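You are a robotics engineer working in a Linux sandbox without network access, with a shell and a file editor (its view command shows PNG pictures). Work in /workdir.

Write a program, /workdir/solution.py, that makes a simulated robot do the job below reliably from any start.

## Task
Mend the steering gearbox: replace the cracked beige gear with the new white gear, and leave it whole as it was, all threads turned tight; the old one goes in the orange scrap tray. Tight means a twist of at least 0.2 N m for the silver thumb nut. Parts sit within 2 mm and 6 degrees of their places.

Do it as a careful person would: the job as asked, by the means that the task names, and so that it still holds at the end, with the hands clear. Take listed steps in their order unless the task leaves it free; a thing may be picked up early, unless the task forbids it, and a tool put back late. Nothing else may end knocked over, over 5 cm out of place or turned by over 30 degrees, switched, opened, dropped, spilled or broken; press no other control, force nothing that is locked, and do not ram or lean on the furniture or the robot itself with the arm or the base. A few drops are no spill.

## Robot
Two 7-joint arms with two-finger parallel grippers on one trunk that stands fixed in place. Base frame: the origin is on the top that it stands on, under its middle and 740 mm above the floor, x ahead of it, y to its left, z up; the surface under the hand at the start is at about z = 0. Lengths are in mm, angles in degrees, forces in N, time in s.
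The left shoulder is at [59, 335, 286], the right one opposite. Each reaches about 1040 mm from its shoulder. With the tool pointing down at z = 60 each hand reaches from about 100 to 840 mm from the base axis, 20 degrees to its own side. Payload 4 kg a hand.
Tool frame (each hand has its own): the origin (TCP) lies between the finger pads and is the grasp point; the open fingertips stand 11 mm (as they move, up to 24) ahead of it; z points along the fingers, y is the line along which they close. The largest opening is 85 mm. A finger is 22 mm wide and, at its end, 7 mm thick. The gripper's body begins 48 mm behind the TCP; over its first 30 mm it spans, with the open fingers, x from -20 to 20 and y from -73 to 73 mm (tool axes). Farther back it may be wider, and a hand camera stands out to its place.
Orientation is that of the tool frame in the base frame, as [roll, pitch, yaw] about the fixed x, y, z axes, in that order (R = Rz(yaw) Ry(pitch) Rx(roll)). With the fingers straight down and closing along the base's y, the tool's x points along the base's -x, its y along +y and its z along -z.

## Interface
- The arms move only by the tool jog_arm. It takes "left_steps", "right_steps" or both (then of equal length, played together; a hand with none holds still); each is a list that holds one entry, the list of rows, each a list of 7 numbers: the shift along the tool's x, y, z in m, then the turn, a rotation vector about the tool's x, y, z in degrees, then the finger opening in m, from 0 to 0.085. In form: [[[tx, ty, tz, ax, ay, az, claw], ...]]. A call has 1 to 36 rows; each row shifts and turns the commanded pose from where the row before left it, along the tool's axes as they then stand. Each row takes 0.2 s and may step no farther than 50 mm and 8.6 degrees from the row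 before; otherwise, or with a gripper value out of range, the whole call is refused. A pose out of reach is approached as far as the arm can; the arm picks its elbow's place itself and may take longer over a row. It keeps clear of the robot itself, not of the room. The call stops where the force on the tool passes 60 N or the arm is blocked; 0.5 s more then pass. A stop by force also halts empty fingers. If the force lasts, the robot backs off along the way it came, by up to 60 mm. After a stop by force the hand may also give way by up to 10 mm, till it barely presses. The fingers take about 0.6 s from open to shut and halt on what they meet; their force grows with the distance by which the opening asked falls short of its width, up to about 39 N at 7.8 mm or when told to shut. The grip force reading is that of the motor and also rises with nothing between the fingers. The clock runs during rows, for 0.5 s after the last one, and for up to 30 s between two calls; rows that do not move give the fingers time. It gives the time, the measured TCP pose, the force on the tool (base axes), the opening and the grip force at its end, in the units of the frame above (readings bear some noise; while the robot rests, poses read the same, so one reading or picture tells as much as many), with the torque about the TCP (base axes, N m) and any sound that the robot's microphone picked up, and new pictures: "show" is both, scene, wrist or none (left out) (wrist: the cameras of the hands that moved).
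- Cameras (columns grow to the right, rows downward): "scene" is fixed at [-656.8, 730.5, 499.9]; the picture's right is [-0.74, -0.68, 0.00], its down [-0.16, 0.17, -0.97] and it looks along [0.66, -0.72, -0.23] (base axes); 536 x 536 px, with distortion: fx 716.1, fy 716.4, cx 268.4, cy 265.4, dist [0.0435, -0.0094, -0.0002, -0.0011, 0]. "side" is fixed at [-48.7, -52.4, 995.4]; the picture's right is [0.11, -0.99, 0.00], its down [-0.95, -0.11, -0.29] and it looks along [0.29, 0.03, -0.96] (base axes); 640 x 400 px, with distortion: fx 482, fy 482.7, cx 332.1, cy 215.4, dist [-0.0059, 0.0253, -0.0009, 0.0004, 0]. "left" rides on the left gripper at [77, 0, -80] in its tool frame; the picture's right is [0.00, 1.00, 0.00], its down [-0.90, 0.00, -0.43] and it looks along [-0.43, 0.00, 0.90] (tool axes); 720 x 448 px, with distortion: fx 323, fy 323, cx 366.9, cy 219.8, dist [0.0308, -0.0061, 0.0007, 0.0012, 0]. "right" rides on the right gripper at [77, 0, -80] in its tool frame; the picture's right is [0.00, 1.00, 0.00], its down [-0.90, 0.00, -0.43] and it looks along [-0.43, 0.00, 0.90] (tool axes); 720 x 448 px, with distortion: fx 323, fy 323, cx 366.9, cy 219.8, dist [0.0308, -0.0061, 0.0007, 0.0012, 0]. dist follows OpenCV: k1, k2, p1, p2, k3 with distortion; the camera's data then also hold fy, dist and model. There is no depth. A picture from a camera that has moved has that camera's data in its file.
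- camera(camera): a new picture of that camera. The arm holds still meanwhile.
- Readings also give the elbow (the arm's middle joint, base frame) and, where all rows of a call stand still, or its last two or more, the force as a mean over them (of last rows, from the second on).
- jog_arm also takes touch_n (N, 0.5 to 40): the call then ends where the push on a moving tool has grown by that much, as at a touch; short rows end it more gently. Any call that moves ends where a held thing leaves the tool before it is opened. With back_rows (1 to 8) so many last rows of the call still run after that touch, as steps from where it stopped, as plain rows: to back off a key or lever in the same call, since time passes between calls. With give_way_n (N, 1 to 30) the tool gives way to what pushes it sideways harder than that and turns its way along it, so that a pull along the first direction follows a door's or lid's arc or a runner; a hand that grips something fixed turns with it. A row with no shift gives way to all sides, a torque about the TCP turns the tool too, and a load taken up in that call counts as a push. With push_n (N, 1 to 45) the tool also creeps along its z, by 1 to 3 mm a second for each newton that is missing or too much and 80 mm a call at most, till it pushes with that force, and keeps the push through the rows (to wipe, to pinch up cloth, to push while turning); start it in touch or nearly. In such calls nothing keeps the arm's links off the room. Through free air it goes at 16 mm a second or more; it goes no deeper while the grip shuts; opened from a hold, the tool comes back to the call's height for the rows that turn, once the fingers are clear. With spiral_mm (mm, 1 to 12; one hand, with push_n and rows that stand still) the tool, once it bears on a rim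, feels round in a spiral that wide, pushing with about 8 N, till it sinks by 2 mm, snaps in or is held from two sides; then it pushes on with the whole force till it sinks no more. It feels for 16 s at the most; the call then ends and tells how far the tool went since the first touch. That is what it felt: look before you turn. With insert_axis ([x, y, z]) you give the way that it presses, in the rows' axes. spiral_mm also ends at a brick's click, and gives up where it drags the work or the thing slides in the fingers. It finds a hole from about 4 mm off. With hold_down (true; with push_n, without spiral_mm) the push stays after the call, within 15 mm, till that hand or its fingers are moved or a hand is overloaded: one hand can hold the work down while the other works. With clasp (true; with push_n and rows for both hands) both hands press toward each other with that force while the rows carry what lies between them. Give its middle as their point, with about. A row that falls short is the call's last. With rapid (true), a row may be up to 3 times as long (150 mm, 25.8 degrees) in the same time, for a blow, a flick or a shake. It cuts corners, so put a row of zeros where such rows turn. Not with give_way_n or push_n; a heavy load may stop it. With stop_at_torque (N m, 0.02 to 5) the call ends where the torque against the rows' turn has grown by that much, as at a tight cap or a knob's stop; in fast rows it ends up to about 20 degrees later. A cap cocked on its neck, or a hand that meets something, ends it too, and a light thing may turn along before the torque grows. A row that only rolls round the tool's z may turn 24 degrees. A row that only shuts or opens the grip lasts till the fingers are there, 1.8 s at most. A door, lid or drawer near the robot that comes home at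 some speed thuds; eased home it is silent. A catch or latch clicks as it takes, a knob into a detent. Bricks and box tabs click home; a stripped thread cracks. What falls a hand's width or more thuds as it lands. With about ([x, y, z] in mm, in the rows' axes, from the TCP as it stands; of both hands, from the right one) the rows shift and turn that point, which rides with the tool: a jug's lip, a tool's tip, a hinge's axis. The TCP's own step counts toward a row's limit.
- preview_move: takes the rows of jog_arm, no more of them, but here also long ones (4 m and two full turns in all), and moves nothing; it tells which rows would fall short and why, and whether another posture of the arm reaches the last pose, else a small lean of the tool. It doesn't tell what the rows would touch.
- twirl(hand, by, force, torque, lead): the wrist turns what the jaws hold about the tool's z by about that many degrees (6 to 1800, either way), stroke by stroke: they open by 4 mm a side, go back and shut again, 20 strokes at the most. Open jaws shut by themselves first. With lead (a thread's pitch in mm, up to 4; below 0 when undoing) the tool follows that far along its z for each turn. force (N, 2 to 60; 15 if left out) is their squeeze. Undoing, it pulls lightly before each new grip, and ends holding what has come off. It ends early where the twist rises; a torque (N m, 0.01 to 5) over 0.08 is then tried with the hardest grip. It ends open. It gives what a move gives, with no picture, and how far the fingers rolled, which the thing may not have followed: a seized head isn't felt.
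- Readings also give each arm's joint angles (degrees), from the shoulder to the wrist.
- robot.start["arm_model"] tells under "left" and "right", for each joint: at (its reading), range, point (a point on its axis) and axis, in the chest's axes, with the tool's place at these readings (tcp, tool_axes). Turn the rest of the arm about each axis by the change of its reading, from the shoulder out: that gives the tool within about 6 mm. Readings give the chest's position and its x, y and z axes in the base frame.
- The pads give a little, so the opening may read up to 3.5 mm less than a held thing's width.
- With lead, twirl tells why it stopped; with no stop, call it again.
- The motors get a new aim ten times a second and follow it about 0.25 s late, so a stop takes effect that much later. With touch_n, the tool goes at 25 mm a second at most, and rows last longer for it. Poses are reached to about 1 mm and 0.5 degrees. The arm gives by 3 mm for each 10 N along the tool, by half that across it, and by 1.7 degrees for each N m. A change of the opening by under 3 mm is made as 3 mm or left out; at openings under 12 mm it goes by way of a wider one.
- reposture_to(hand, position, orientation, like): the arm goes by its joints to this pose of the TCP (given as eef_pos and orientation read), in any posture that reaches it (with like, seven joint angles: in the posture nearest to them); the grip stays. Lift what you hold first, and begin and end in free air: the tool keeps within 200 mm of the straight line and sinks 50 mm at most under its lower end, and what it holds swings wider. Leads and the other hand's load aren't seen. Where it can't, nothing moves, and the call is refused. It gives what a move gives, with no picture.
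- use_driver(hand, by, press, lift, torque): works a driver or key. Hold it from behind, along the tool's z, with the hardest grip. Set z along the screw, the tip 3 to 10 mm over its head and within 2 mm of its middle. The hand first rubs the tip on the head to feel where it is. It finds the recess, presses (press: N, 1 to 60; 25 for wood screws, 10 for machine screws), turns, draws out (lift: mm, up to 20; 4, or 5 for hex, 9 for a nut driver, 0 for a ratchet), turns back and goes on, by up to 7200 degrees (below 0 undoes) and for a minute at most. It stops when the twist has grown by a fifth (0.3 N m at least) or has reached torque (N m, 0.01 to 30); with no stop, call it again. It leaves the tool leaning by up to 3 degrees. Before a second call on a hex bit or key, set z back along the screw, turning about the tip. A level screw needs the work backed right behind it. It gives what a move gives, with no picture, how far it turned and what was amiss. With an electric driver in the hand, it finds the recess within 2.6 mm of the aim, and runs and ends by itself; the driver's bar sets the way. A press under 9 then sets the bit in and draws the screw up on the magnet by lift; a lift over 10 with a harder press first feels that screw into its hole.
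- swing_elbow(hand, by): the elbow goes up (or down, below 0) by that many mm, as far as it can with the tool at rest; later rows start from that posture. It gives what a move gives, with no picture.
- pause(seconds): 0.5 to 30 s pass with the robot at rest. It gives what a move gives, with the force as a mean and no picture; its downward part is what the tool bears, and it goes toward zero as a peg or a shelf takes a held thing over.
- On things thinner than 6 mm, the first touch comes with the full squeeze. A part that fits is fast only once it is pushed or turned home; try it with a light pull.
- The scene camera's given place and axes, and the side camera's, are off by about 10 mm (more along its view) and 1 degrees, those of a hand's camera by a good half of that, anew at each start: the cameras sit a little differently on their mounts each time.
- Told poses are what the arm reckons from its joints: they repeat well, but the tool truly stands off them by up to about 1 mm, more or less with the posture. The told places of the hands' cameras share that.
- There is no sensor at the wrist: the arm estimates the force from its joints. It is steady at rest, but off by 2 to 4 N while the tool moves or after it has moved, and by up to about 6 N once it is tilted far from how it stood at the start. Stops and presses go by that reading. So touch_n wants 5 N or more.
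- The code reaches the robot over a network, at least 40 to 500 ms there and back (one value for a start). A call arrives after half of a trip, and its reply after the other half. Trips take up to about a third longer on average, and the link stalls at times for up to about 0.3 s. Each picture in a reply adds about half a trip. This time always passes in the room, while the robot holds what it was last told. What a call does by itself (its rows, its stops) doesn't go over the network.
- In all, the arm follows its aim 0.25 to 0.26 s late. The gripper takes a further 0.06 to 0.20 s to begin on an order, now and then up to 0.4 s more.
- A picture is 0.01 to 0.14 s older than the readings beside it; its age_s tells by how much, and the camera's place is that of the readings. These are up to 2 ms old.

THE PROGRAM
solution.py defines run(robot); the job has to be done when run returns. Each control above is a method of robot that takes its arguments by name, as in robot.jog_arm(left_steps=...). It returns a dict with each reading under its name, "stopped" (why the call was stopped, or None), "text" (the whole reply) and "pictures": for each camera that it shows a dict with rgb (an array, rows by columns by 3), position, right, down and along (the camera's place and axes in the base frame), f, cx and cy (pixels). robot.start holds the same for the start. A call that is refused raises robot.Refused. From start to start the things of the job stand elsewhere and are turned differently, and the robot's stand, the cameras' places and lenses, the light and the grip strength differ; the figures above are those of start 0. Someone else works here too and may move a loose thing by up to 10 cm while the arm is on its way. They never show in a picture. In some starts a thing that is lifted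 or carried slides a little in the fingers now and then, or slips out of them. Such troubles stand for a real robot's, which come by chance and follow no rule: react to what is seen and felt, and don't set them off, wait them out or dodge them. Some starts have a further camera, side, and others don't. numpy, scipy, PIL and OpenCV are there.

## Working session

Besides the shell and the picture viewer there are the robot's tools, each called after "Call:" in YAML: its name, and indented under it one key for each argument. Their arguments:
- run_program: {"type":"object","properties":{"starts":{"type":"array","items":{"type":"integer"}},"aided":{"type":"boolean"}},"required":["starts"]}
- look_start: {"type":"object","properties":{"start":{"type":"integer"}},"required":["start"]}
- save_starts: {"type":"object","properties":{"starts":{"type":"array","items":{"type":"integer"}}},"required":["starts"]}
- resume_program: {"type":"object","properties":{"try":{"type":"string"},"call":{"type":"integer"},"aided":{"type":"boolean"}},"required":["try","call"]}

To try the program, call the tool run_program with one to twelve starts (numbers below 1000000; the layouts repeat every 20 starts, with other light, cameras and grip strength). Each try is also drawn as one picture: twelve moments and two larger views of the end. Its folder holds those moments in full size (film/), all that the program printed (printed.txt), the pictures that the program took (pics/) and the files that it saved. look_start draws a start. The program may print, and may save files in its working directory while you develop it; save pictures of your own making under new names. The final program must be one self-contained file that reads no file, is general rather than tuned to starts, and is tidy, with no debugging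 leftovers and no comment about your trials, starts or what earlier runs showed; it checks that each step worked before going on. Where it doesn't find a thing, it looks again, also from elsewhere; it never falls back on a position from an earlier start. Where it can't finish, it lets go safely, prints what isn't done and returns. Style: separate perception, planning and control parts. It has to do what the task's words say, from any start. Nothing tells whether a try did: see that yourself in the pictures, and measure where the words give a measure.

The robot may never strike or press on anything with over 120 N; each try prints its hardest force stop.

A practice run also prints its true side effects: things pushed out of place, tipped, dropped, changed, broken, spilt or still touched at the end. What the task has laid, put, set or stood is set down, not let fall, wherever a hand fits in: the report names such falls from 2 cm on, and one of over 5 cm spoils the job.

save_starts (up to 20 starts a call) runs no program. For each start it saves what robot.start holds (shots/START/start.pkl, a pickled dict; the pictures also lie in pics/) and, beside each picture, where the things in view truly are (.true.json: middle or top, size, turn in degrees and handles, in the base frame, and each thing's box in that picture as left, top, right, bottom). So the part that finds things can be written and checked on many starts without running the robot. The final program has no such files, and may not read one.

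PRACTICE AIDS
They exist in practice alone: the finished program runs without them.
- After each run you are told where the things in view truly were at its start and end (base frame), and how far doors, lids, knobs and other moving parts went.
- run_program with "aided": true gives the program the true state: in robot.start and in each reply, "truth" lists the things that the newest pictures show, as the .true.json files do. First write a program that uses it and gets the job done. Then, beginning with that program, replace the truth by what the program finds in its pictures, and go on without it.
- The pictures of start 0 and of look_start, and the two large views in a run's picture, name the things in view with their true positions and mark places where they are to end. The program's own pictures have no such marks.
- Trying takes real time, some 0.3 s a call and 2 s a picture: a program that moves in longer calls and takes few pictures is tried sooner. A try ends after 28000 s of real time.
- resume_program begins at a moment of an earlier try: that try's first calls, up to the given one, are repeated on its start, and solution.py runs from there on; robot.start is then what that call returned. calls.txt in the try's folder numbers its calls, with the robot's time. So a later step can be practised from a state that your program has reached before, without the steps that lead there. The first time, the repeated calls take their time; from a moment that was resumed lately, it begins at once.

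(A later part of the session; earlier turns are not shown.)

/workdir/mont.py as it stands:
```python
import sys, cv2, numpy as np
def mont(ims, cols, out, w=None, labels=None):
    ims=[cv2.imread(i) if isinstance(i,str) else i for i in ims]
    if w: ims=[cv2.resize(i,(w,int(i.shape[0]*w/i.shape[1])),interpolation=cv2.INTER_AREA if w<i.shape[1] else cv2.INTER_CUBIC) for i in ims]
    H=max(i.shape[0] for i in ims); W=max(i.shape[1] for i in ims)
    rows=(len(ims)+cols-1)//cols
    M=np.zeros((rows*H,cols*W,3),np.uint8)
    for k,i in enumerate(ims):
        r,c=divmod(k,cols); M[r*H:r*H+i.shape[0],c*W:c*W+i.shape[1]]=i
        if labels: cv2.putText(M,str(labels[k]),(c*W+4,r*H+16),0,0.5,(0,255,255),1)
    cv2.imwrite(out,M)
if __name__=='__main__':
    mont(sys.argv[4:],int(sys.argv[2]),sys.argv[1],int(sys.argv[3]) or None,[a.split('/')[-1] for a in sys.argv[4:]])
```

View /workdir/v/side.png

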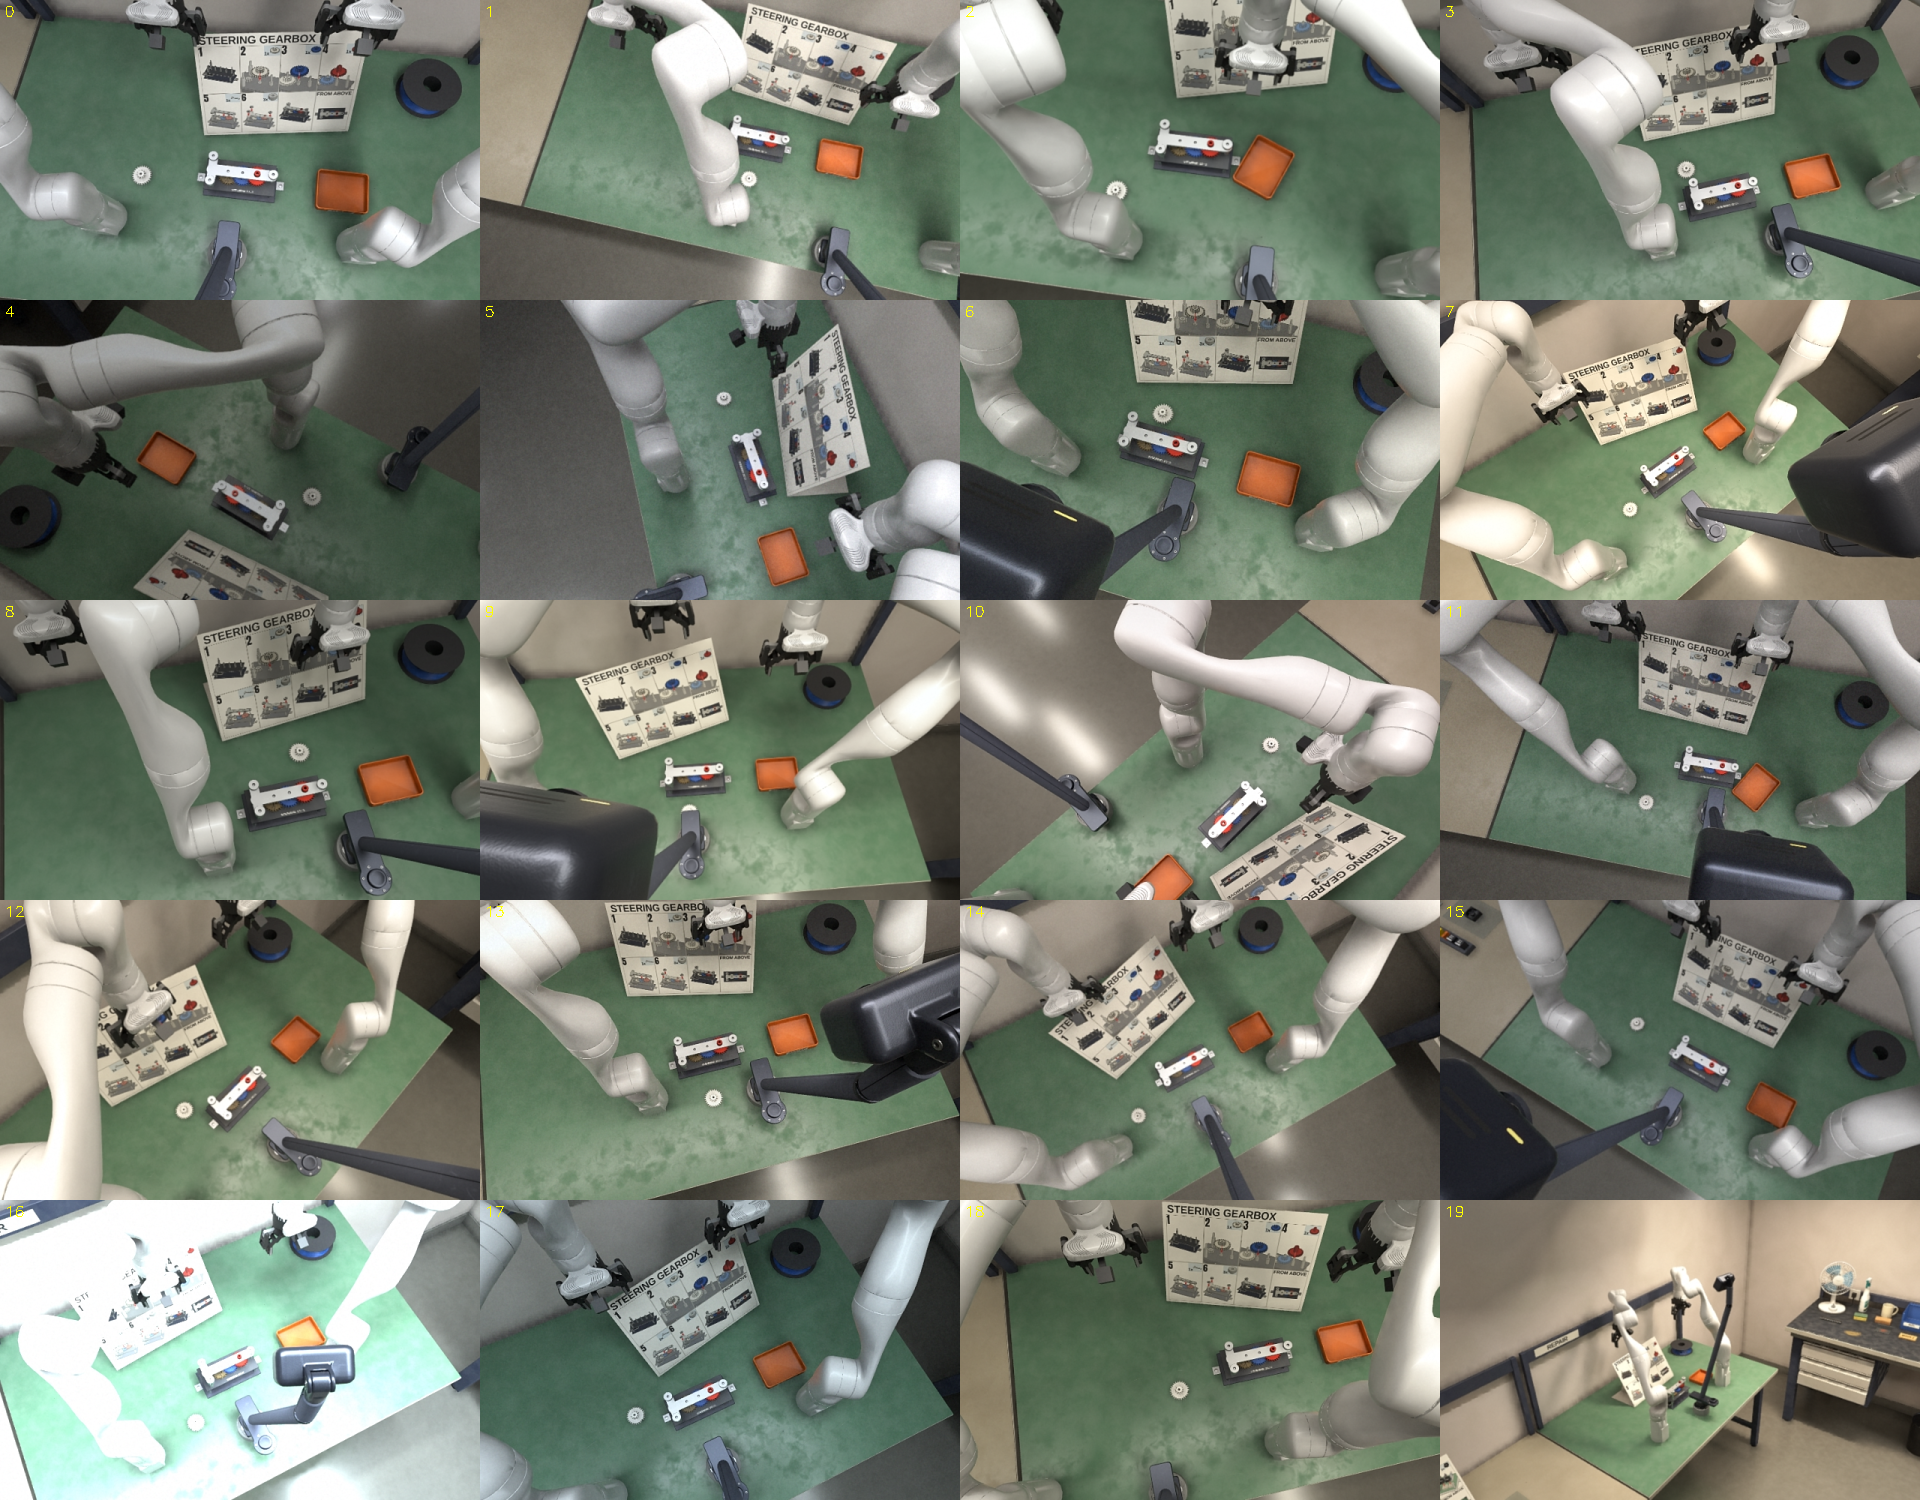

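View /workdir/v/scene.png

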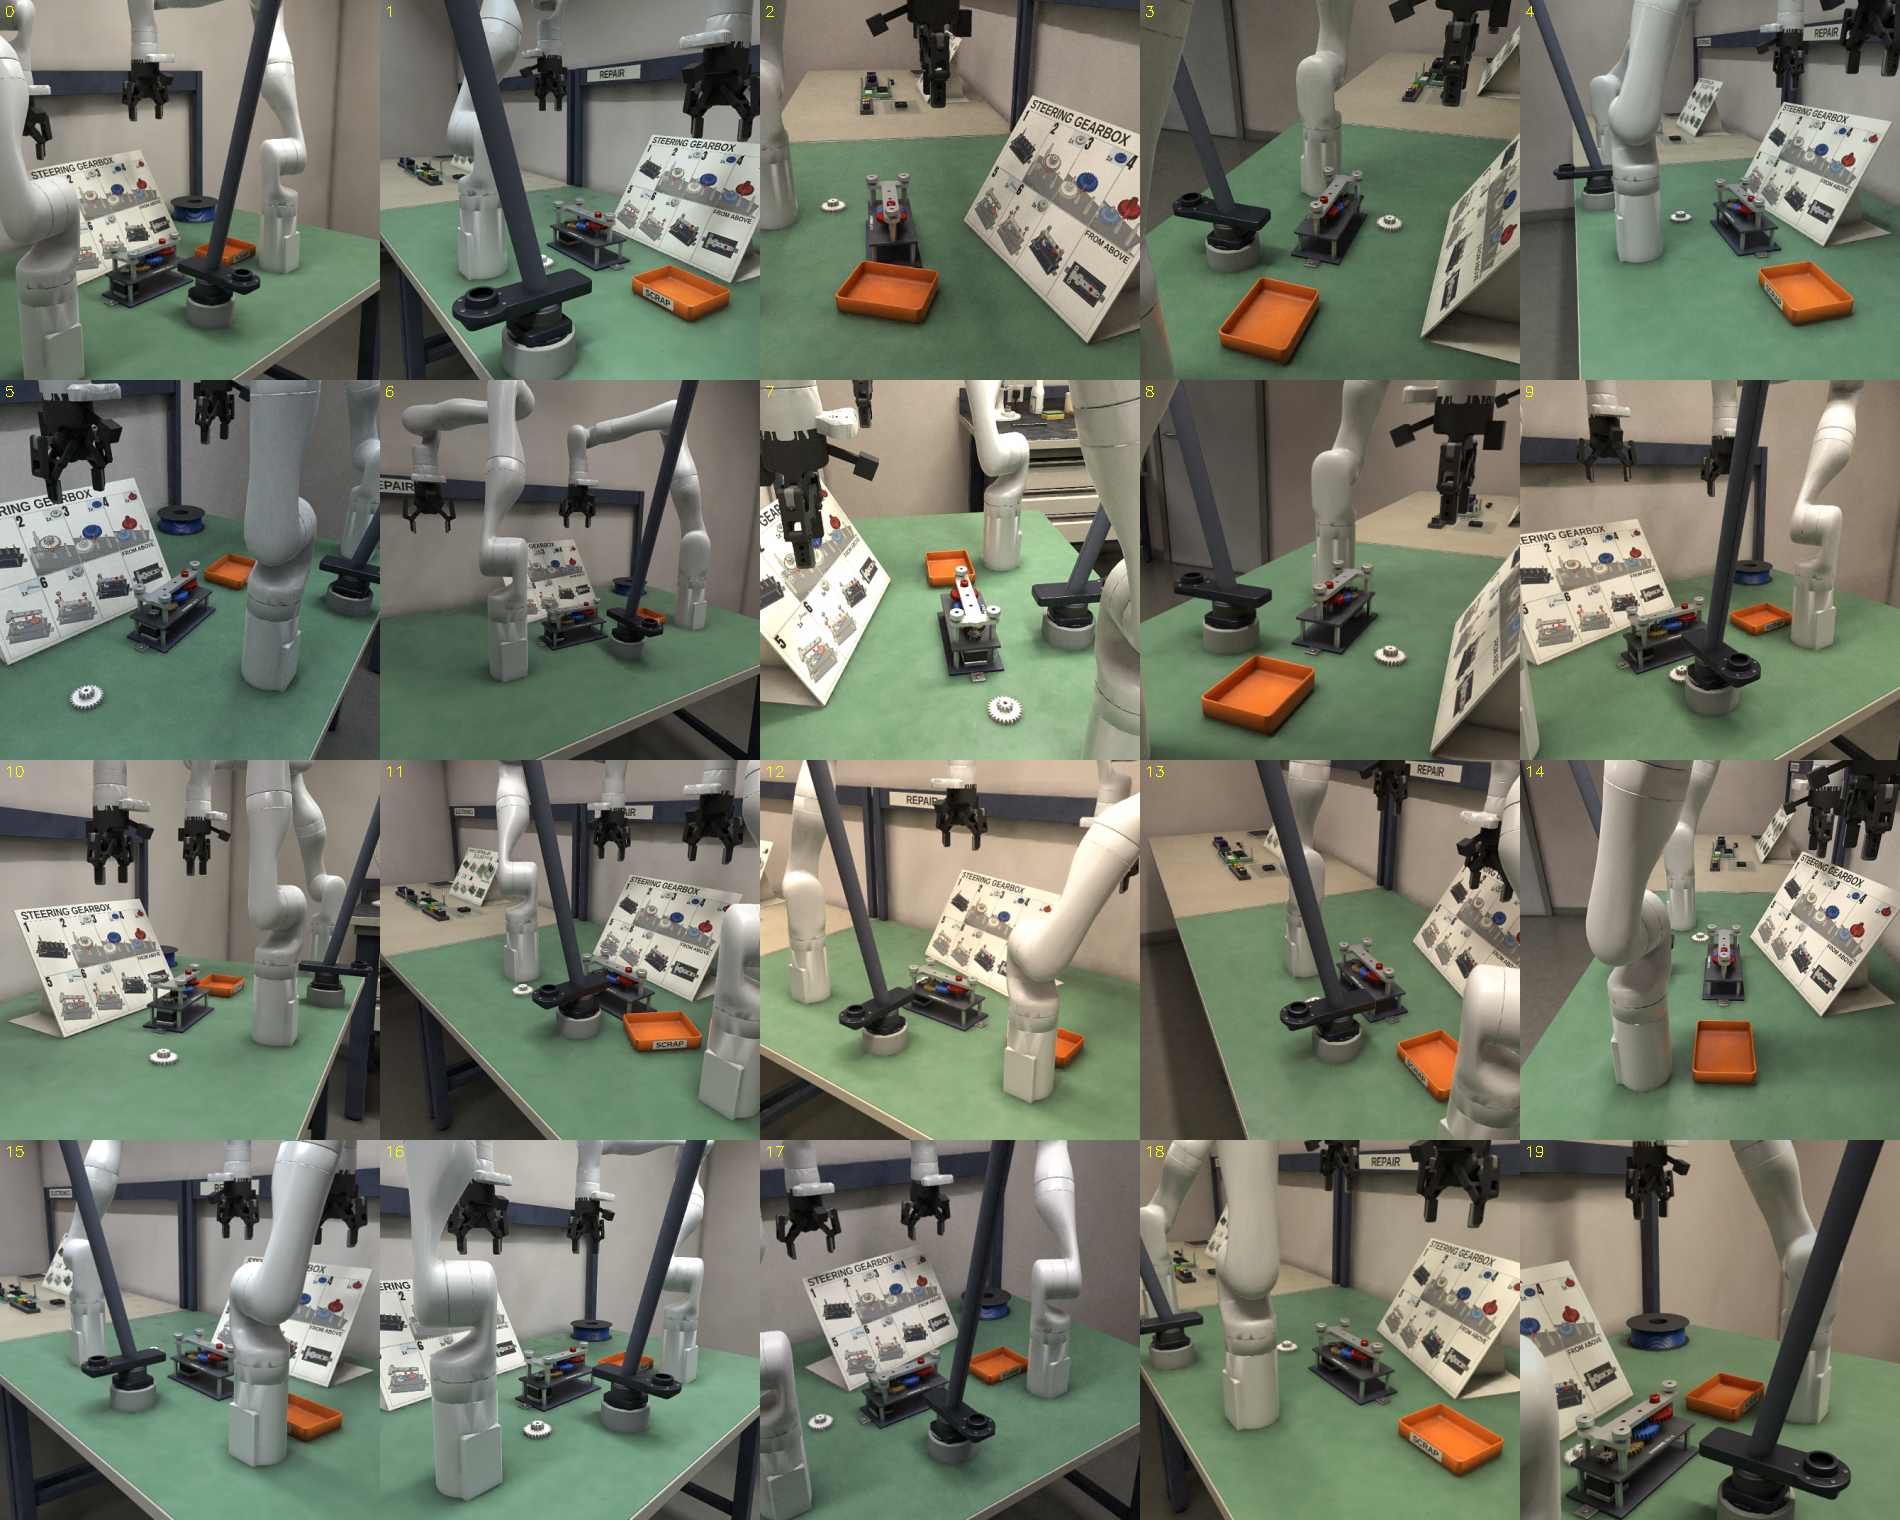

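```bash
cd /workdir; python3 -c "
from mont import mont
import cv2
def crop(f,x0,y0,x1,y1,s): 
    i=cv2.imread(f)[y0:y1,x0:x1]; return cv2.resize(i,None,fx=s,fy=s,interpolation=cv2.INTER_CUBIC)
mont([crop('shots/19/pics/000_scene.png',30,310,330,536,3),crop('shots/7/pics/000_scene.png',200,240,500,466,3),crop('shots/8/pics/000_scene.png',160,0,536,250,2.4),crop('shots/5/pics/000_scene.png',0,0,376,250,2.4)],2,'v/a.png')
"
```

```text
(no output)
```

View /workdir/v/a.png

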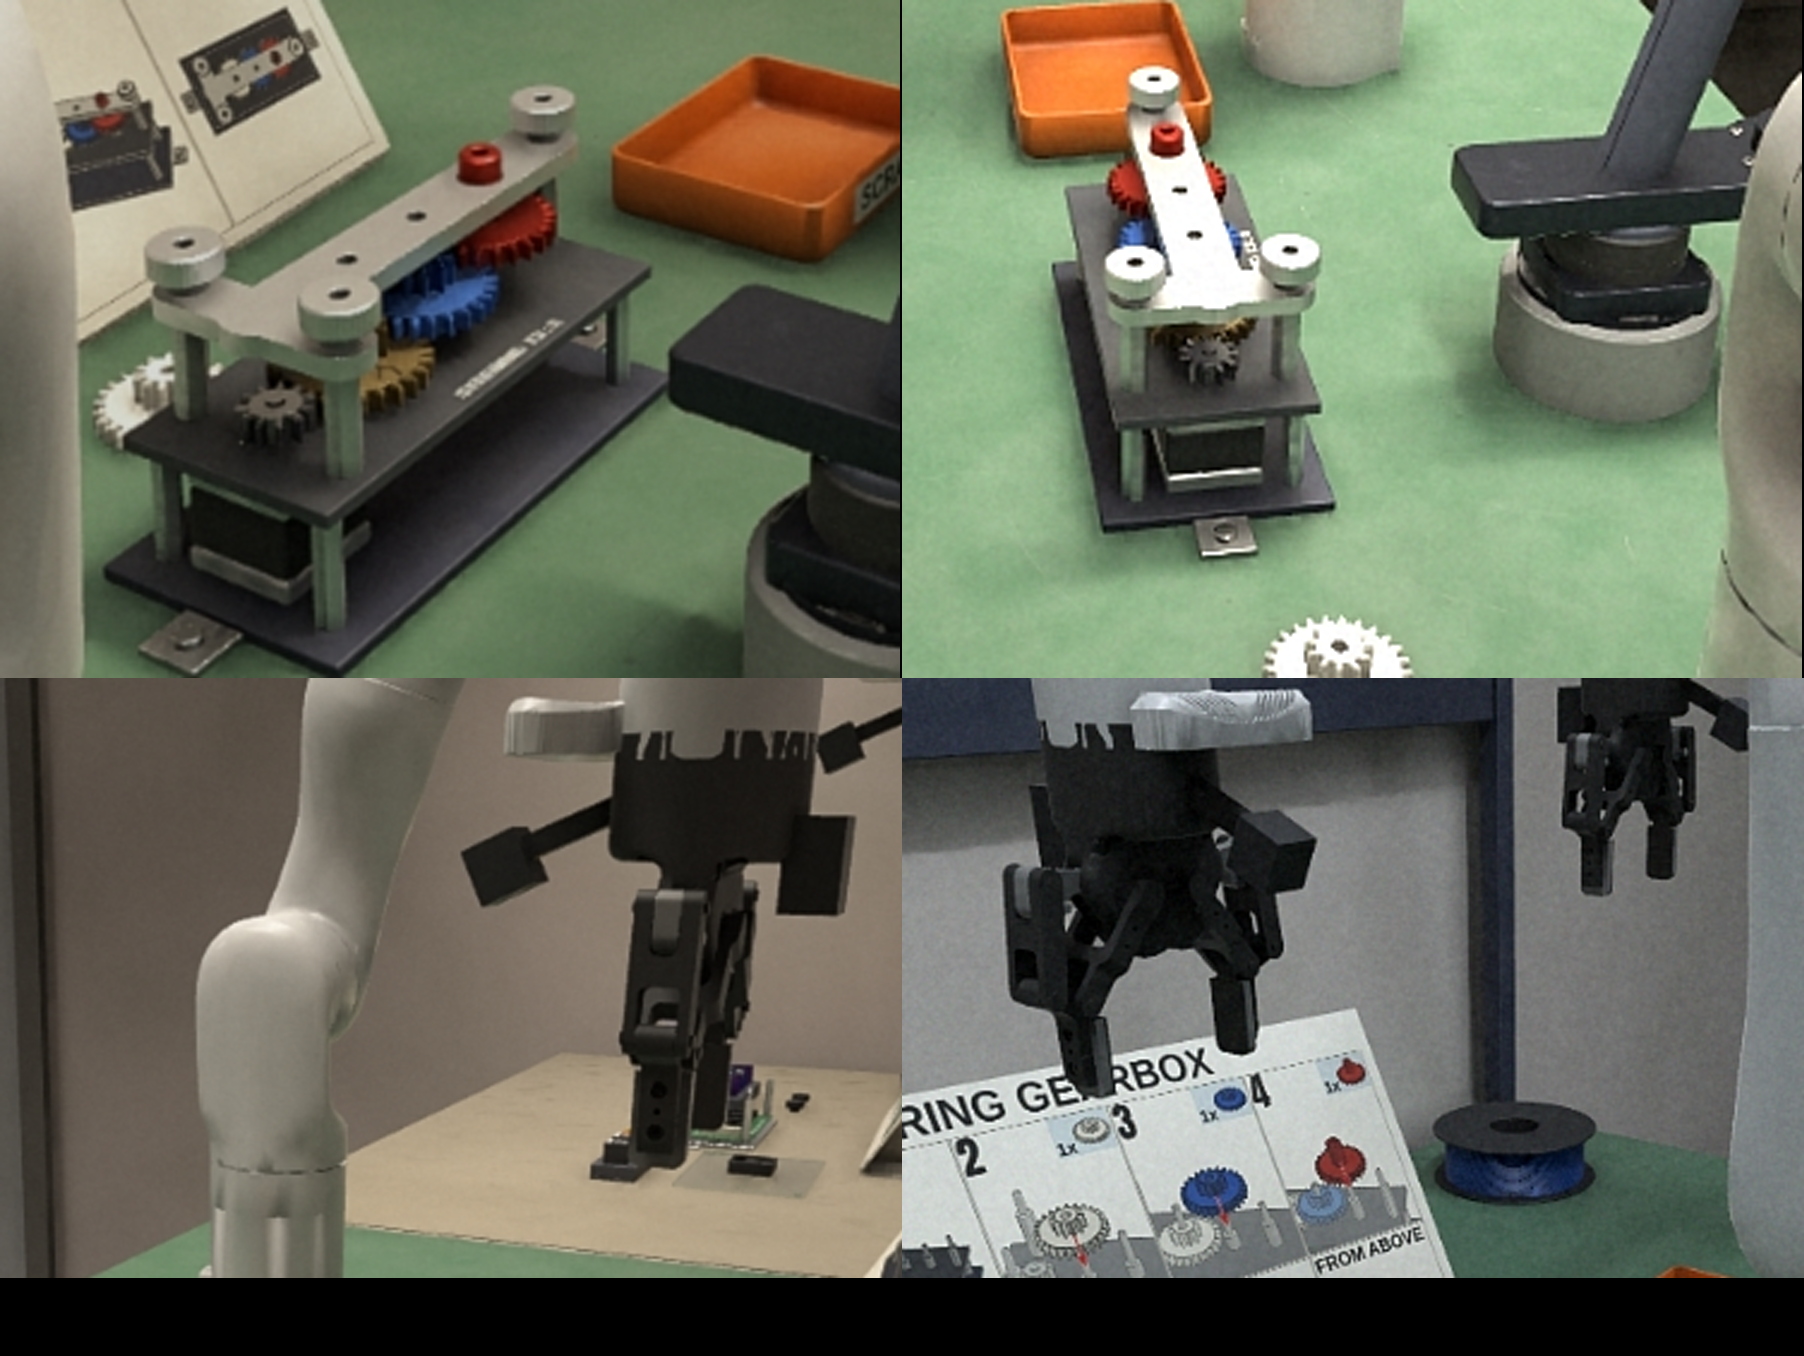

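```bash
cd /workdir; cat > devlib.py <<'E'
import numpy as np, cv2, pickle, os, time
from scipy.spatial.transform import Rotation as Rot
def down(yaw, lean=None):
    """tool pointing down; yaw = azimuth of the tool's x (camera side)"""
    c,s=np.cos(np.radians(yaw)),np.sin(np.radians(yaw))
    return np.array([[c,s,0],[s,-c,0],[0,0,-1.]])
class Dev:
    def __init__(s,robot):
        s.r=robot; s.last=robot.start; s.claw={h:min(85,robot.start[h+'_gripper_width']) for h in('left','right')}; s.n=0; s.pics=[]
    def pose(s,h):
        return np.array(s.last[h+'_eef_pos'],float), Rot.from_euler('xyz',s.last[h+'_orientation'],degrees=True).as_matrix()
    def rows(s,h,p1,R1=None,claw=None,step=40,astep=8,frm=None):
        p0,R0=frm or s.pose(h)
        if R1 is None: R1=R0
        if claw is None: claw=s.claw[h]
        p1=np.array(p1,float)
        rv=Rot.from_matrix(R0.T@R1).as_rotvec()
        n=max(1,int(np.ceil(max(np.linalg.norm(p1-p0)/step,np.degrees(np.linalg.norm(rv))/astep))))
        out=[];R=R0
        for i in range(n):
            out.append([*(R.T@(p1-p0)/n/1000),*np.degrees(rv/n),claw/1000]); R=R@Rot.from_rotvec(rv/n).as_matrix()
        return [[float(x) for x in r] for r in out]
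    def jog(s,h,rows,**k):
        for i in range(0,len(rows),36):
            s.last=s.r.jog_arm(**{h+'_steps':[rows[i:i+36]]},**k)
            if s.last['stopped']: break
        return s.last
    def move(s,h,p,R=None,claw=None,step=40,astep=8,still=0,**k):
        if claw is not None: s.claw[h]=claw
        rows=s.rows(h,p,R,None,step,astep)+[[0,0,0,0,0,0,s.claw[h]/1000]]*still
        s.jog(h,rows,**k); s.say(h,'move %s'%np.round(p,1)); return s.last
    def grip(s,h,w,n=1,**k):
        s.claw[h]=w; s.jog(h,[[0,0,0,0,0,0,w/1000]]*n,**k); s.say(h,'grip %s'%w)
    def say(s,h,tag):
        l=s.last
        print(f"{l['t']:.1f} {tag} -> p{l[h+'_eef_pos']} o{l[h+'_orientation']} F{l[h+'_ft_force']} T{l[h+'_wrist_torque']} w{l[h+'_gripper_width']} g{l[h+'_grip_force']} q{np.round(l[h+'_joint angles']).astype(int).tolist()} {l['stopped'] or ''}")
    def shot(s,h,tag=''):
        r=s.r.camera(camera=h); pic=r['pictures'][h]
        s.pics.append(dict(tag=tag,cam=h,pic=pic,state={k:v for k,v in s.last.items() if k not in('pictures','text')},truth=r.get('truth')))
        pickle.dump(s.pics,open('pics.pkl','wb'))
        return r
E
cat > mk.sh <<'E'
#!/bin/bash
cat devlib.py $1 > solution.py
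E
chmod +x mk.sh
cat > e1.py <<'E'
def run(robot):
    d=Dev(robot); h='left'
    print(os.getcwd())
    d.move(h,[250,0,300],down(180))
    print(d.last['text']); print(d.last.keys())
    r=d.shot(h,'a'); print(r['text'], r.keys())
    d.move(h,[220,-15,200],down(180)); d.shot(h)
    d.move(h,[220,-15,150],down(180)); d.shot(h)
    d.move(h,[200,62,150],down(180)); d.shot(h)
    d.move(h,[200,20,150],down(90)); d.shot(h)
    d.move(h,[200,20,150],down(0)); d.shot(h)
    d.move(h,[200,20,150],down(-90)); d.shot(h)
    d.move(h,[200,20,150],down(0));
    d.move(h,[200,20,150],down(90));
    d.move(h,[200,266,150],down(180)); d.shot(h)
    d.move(h,[200,266,60],down(180)); d.shot(h)
    r=robot.preview_move(left_steps=[[[0.2,0,0,0,0,0,0.085]]]); print(r)
    r=robot.preview_move(left_steps=[[[0.02,0,0,0,0,0,0.085]]]); print(r)
E
./mk.sh e1.py
```

```text
(no output)
```

Call:
run_program:
  starts: [0]
  aided: true

```text
start 0: the program ran to its end; ended at 21 s after 22 calls; force stops 0; side effects: none; picture: runs/002_start0/film.png
truly, at the start (base frame, mm): new white gear middle [186.0, 266.0, 10.0], turned 3.0 degrees; blue middle gear middle [200.0, -17.0, 76.0], turned -90.0 degrees; red output gear middle [200.0, -54.0, 93.0], turned -90.0 degrees; silver bridge plate middle [200.0, -15.0, 96.0], turned -90.0 degrees; silver thumb nut middle [168.0, 62.0, 108.0], turned -90.0 degrees; silver thumb nut middle [232.0, 62.0, 108.0], turned -90.0 degrees; silver thumb nut middle [200.0, -94.0, 108.0], turned -90.0 degrees; cracked beige gear middle [200.0, 21.0, 66.0], turned -90.0 degrees; scrap top [200.0, -290.0, 4.0], turned -90.0 degrees; gearbox leaflet middle [451.0, -83.0, 133.0], turned -82.0 degrees; motor pinion middle [200.0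, 58.0, 61.0], turned to 0.0 degrees (shut 0.0, open 360.0); orange scrap tray middle [200.0, -290.0, 15.0], turned -90.0 degrees
truly, at the end (base frame, mm): new white gear middle [186.0, 266.0, 10.0], turned 3.0 degrees; blue middle gear middle [200.0, -17.0, 76.0], turned -90.0 degrees; red output gear middle [200.0, -54.0, 93.0], turned -90.0 degrees; silver bridge plate middle [200.0, -15.0, 96.0], turned -90.0 degrees; silver thumb nut middle [168.0, 62.0, 108.0], turned -90.0 degrees; silver thumb nut middle [232.0, 62.0, 108.0], turned -90.0 degrees; silver thumb nut middle [200.0, -94.0, 108.0], turned -90.0 degrees; cracked beige gear middle [200.0, 21.0, 66.0], turned -90.0 degrees; scrap top [200.0, -290.0, 4.0], turned -90.0 degrees; motor pinion middle [200.0, 58.0, 61.0], turned to 0.0 degrees (shut 0.0, open 360.0); gearbox leaflet middle [452.0, -90.0, 133.0], turned -82.0 degrees; orange scrap tray middle [200.0, -290.0, 15.0], turned -90.0 degrees
truly, parts that move: motor pinion turns from 0 (shut) to 360 (open) degrees: 0 at the start, 0 to 0 on the way, 0 at the end
size': [420.0, 193.0, 265.0], 'yaw': -82.0, 'tilt': 0, 'foot_top_z': [0.0, 265.0]}, {'name': 'orange scrap tray', 'centre': [200.0, -290.0, 15.0], 'size': [140.0, 110.0, 30.0], 'yaw': -90.0, 'tilt': 0, 'foot_top_z': [0.0, 30.0]}], 'pictures': {}}
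{'stopped': None, 'text': 'left hand would fall short: row 1 (row 1: joint 4 at its end (1 is at the shoulder); short by 18.0 mm and 0.0 degrees; no clear posture reaches the last pose from here; it does with the tool turned by [0.0, 15.0, 0.0] degrees about the base axes)', 'left hand would fall short': 'row 1 (row 1: joint 4 at its end (1 is at the shoulder); short by 18.0 mm and 0.0 degrees; no clear posture reaches the last pose from here; it does with the tool turned by [0.0, 15.0, 0.0] degrees about the base axes)', 'truth': [{'name': 'new white gear', 'centre': [186.0, 266.0, 10.0], 'size': [56.0, 56.0, 20.0], 'yaw': 3.0, 'tilt': 0, 'foot_top_z': [0.0, 20.0]}, {'name': 'blue middle gear', 'centre': [200.0, -17.0, 76.0], 'size': [56.0, 56.0, 20.0], 'yaw': -90.0, 'tilt': 0, 'foot_top_z': [66.0, 86.0]}, {'name': 'red output gear', 'centre': [200.0, -54.0, 93.0], 'size': [56.0, 56.0, 34.0], 'yaw': -90.0, 'tilt': 0, 'foot_top_z': [76.0, 110.0]}, {'name': 'silver bridge plate', 'centre': [200.0, -15.0, 96.0], 'size': [182.0, 86.0, 8.0], 'yaw': -90.0, 'tilt': 0, 'foot_top_z': [92.0, 100.0]}, {'name': 'silver thumb nut', 'centre': [168.0, 62.0, 108.0], 'size': [25.0, 25.0, 16.0], 'yaw': -90.0, 'tilt': 0, 'foot_top_z': [100.0, 116.0]}, {'name': 'silver thumb nut', 'centre': [232.0, 62.0, 108.0], 'size': [25.0, 25.0, 16.0], 'yaw': -90.0, 'tilt': 0, 'foot_top_z': [100.0, 116.0]}, {'name': 'silver thumb nut', 'centre': [200.0, -94.0, 108.0], 'size': [25.0, 25.0, 16.0], 'yaw': -90.0, 'tilt': 0, 'foot_top_z': [100.0, 116.0]}, {'name': 'cracked beige gear', 'centre': [200.0, 21.0, 66.0], 'size': [56.0, 56.0, 20.0], 'yaw': -90.0, 'tilt': 0, 'foot_top_z': [56.0, 76.0]}, {'name': 'scrap', 'top': [200.0, -290.0, 4.0], 'size': [134.0, 104.0], 'yaw': -90.0}, {'name': 'motor pinion', 'centre':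 [200.0, 58.0, 61.0], 'moves': 'turns', 'axis': [0.0, 0.0, 1.0], 'pivot': [200.0, 58.0, 54.0], 'now': 0.0, 'shut_open': [0.0, 360.0]}, {'name': 'gearbox leaflet', 'centre': [452.0, -90.0, 133.0], 'size': [420.0, 193.0, 265.0], 'yaw': -82.0, 'tilt': 0, 'foot_top_z': [0.0, 265.0]}, {'name': 'orange scrap tray', 'centre': [200.0, -290.0, 15.0], 'size': [140.0, 110.0, 30.0], 'yaw': -90.0, 'tilt': 0, 'foot_top_z': [0.0, 30.0]}], 'pictures': {}}
```

```bash
cd /workdir; R=runs/002_start0; ls $R $R/pics; cut -c1-260 $R/printed.txt | grep -v '^left_\|^right_\|^chest'; cat $R/calls.txt | cut -c1-150 | head -30; python3 mont.py v/a.png 3 0 $R/pics/*left.png
```

```text
runs/002_start0:
calls.txt
film
film.png
pics
pics.pkl
printed.txt
solution.py

runs/002_start0/pics:
000_left.json
000_left.png
000_right.json
000_right.png
000_scene.json
000_scene.png
000_side.json
000_side.png
002_left.json
002_left.png
004_left.json
004_left.png
006_left.json
006_left.png
009_left.json
009_left.png
011_left.json
011_left.png
014_left.json
014_left.png
016_left.json
016_left.png
021_left.json
021_left.png
023_left.json
023_left.png
/workdir/runs/002_start0
2.0 move [250   0 300] -> p[249.1, -0.4, 300.1] o[179.9, 0.1, 180.0] F[0.7, 0.2, 1.4] T[-0.11, 0.18, -0.11] w85.2 g0.1 q[19, 18, -54, 94, 15, 76, 104] 
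t: 2.0
left joints allow a turn about the tool's z of: [120.0, -290.0]
dict_keys(['stopped', 'text', 't', 'left_eef_pos', 'left_orientation', 'left_ft_force', 'left_wrist_torque', 'left_gripper_width', 'left_grip_force', 'left_joint angles', 'left_elbow', 'right_eef_pos', 'right_orientation', 'right_ft_force', 'right_wrist_torque
taken dict_keys(['stopped', 'text', 'taken', 'truth', 'pictures'])
3.2 move [220 -15 200] -> p[220.1, -14.6, 200.9] o[179.9, 0.0, 180.0] F[-0.2, 0.5, 1.2] T[-0.21, 0.13, 0.01] w85.2 g0.0 q[28, 25, -51, 106, 22, 59, 92] 
4.3 move [220 -15 150] -> p[219.2, -14.8, 149.3] o[179.9, 0.0, 180.0] F[0.2, -0.2, 0.2] T[-0.05, -0.01, -0.08] w85.2 g0.1 q[32, 29, -47, 111, 27, 51, 88] 
5.4 move [200  62 150] -> p[201.2, 62.3, 149.7] o[-179.8, 0.2, -180.0] F[-0.2, 0.2, 0.4] T[-0.16, -0.1, -0.07] w85.2 g0.0 q[21, 21, -52, 125, 23, 44, 92] 
8.4 move [200  20 150] -> p[200.4, 19.6, 150.3] o[-179.5, 0.1, 89.9] F[-0.1, 0.6, 0.0] T[-0.15, -0.01, -0.14] w85.2 g0.0 q[16, 38, -73, 118, 43, 58, 159] 
10.9 move [200  20 150] -> p[201.3, 20.0, 152.0] o[179.5, -0.1, 34.1] F[0.5, 0.0, 1.3] T[-0.18, 0.16, -0.07] w85.2 g0.1 q[27, 87, -123, 118, 71, 117, 175] 
11.8 move [200  20 150] -> p[200.6, 20.4, 151.3] o[179.7, -0.4, 33.7] F[-0.1, -0.2, 1.2] T[-0.06, 0.0, -0.05] w85.2 g0.0 q[27, 87, -123, 118, 70, 118, 176] 
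12.6 move [200  20 150] -> p[198.5, 20.8, 150.3] o[179.5, -0.5, 33.3] F[0.5, 0.8, 0.6] T[-0.11, 0.02, 0.01] w85.2 g0.1 q[27, 87, -123, 119, 70, 117, 175] 
14.8 move [200  20 150] -> p[198.4, 20.1, 149.7] o[-179.7, 0.0, 90.2] F[-0.1, -0.3, 0.5] T[-0.15, -0.07, 0.02] w85.2 g0.1 q[18, 72, -107, 118, 66, 96, 129] 
19.5 move [200 266 150] -> p[202.3, 265.5, 150.5] o[179.9, -0.2, 179.8] F[-0.6, -0.5, 0.2] T[0.01, -0.15, -0.17] w85.2 g0.0 q[-64, 23, -106, 145, 31, 46, 114] 
20.4 move [200 266  60] -> p[202.5, 265.2, 150.6] o[179.9, -0.2, 179.8] F[-0.7, -0.6, 0.5] T[0.02, -0.16, -0.18] w85.2 g0.0 q[-63, 23, -106, 145, 31, 46, 114] 
{'stopped': None, 'text': 'left hand would fall short: row 1 (row 1: joint 4 at its end (1 is at the shoulder); short by 198.0 mm and 0.0 degrees; no clear posture reaches the last pose from here)', 'left hand would fall short': 'row 1 (row 1: joint 4 at its e
{'stopped': None, 'text': 'left hand would fall short: row 1 (row 1: joint 4 at its end (1 is at the shoulder); short by 18.0 mm and 0.0 degrees; no clear posture reaches the last pose from here; it does with the tool turned by [0.0, 15.0, 0.0] degrees about t
1 2.0 s jog_arm
2 2.1 s camera
3 3.2 s jog_arm
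4 3.3 s camera
5 4.3 s jog_arm
6 4.4 s camera
7 5.4 s jog_arm
8 5.4 s camera
9 8.4 s jog_arm
10 8.5 s camera
11 10.9 s jog_arm
12 10.9 s camera
13 11.8 s jog_arm
14 11.8 s camera
15 12.6 s jog_arm
16 14.8 s jog_arm
17 19.5 s jog_arm
18 19.6 s camera
19 20.4 s jog_arm
20 20.4 s camera
21 20.6 s preview_move
22 20.6 s preview_move
```

View /workdir/v/a.png

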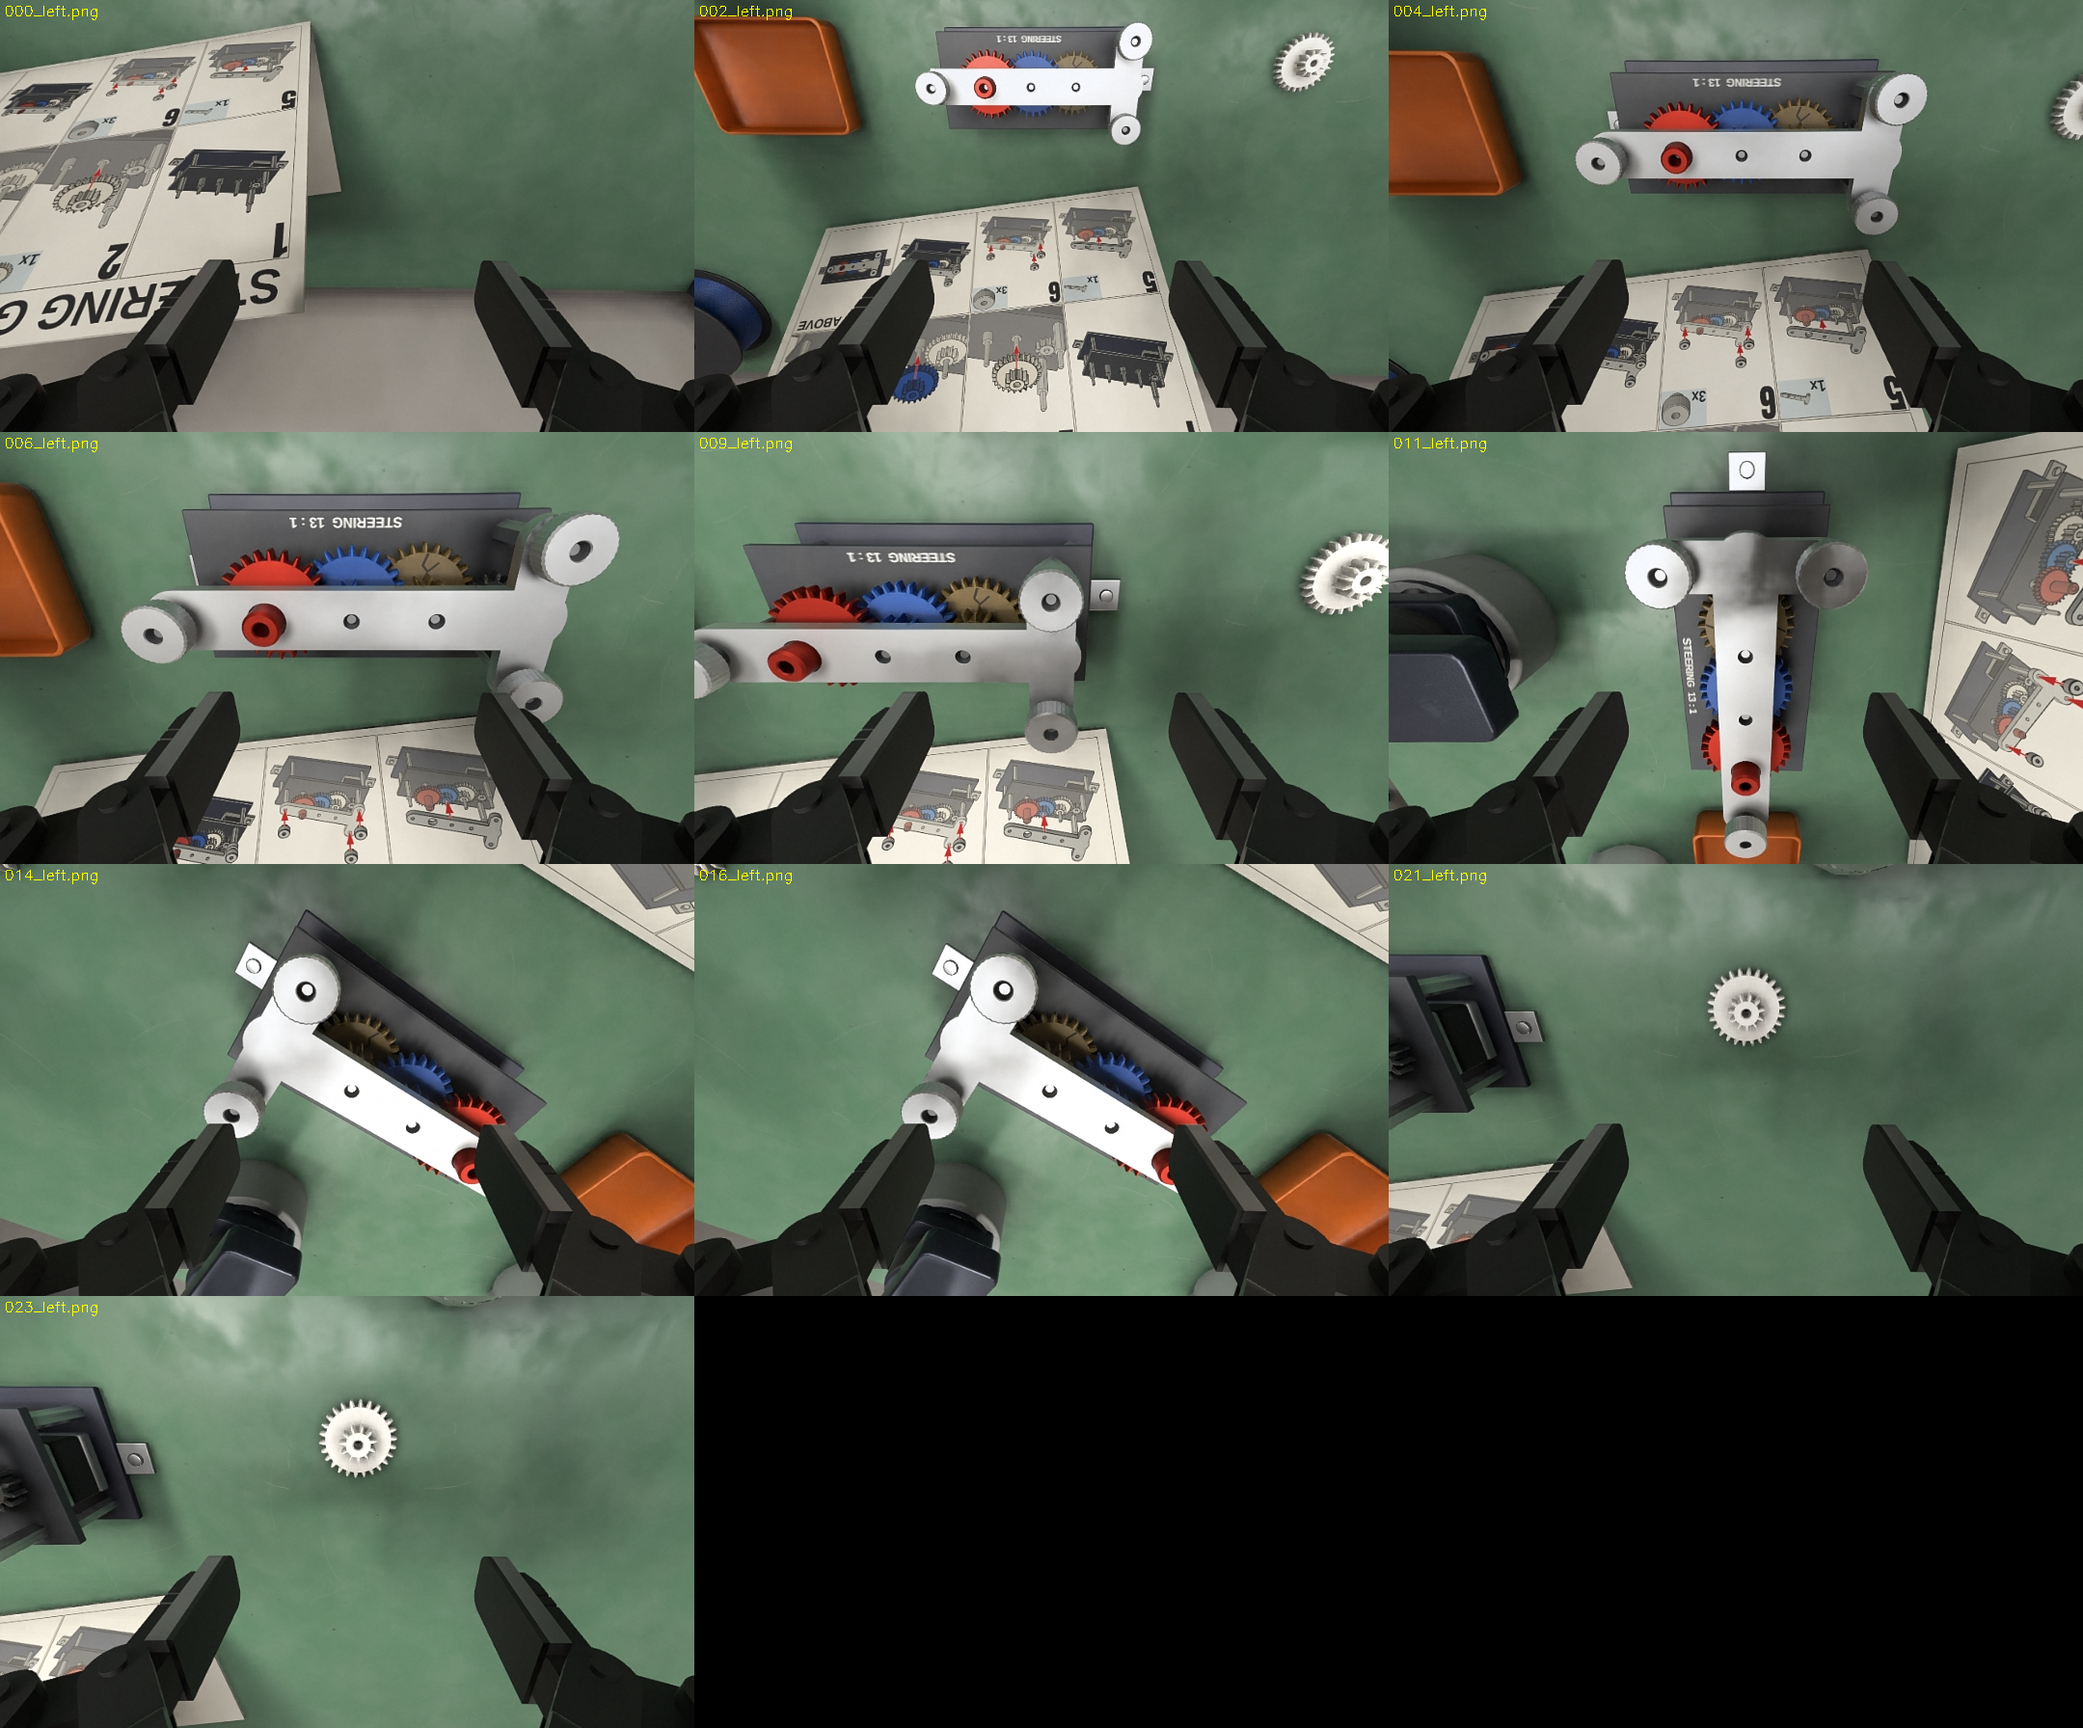

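```bash
cd /workdir; cat > e2.py <<'E'
def run(robot):
    d=Dev(robot); h='left'
    d.move(h,[280,160,300],down(180))
    d.move(h,[280,180,50],down(180))
    for i in range(3): d.grip(h,85)
    for i in range(3): d.move(h,[280,180,50],down(180))
    for i in range(6):
        d.jog(h,[[0,0.0003,0,0,0,0,0.085]]); d.say(h,'+0.3y')
    for i in range(6):
        d.jog(h,[[0,-0.0003,0,0,0,0,0.085]]); d.say(h,'-0.3y')
    for i in range(3):
        d.jog(h,[[0,0.002,0,0,0,0,0.085]]); d.say(h,'+2y')
    for w in (85,56,25):
        d.move(h,[280,180,35],down(180),claw=w,still=3)
        d.move(h,[280,180,0],down(180),step=1.5,touch_n=6)
        d.grip(h,w,3)
        d.move(h,[280,180,40],down(180))
    d.move(h,[280,180,170],down(180),claw=45)
    d.move(h,[232,62,170],down(180))
    d.move(h,[232,62,140],down(180)); d.shot(h)
    d.move(h,[232,62,127],down(180)); d.move(h,[232,62,127],down(180)); d.shot(h)
    for i in range(3):
        d.last=robot.twirl(hand=h,by=-1800,lead=-1.0,force=30); d.say(h,'twirl'); print({k:v for k,v in d.last.items() if not k.startswith(('left_','right_','chest','text','truth'))})
        r=d.shot(h); print([t for t in r['truth'] if 'nut' in t['name']])
        if d.last[h+'_gripper_width']<27: break
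E
./mk.sh e2.py
```

```text
(no output)
```

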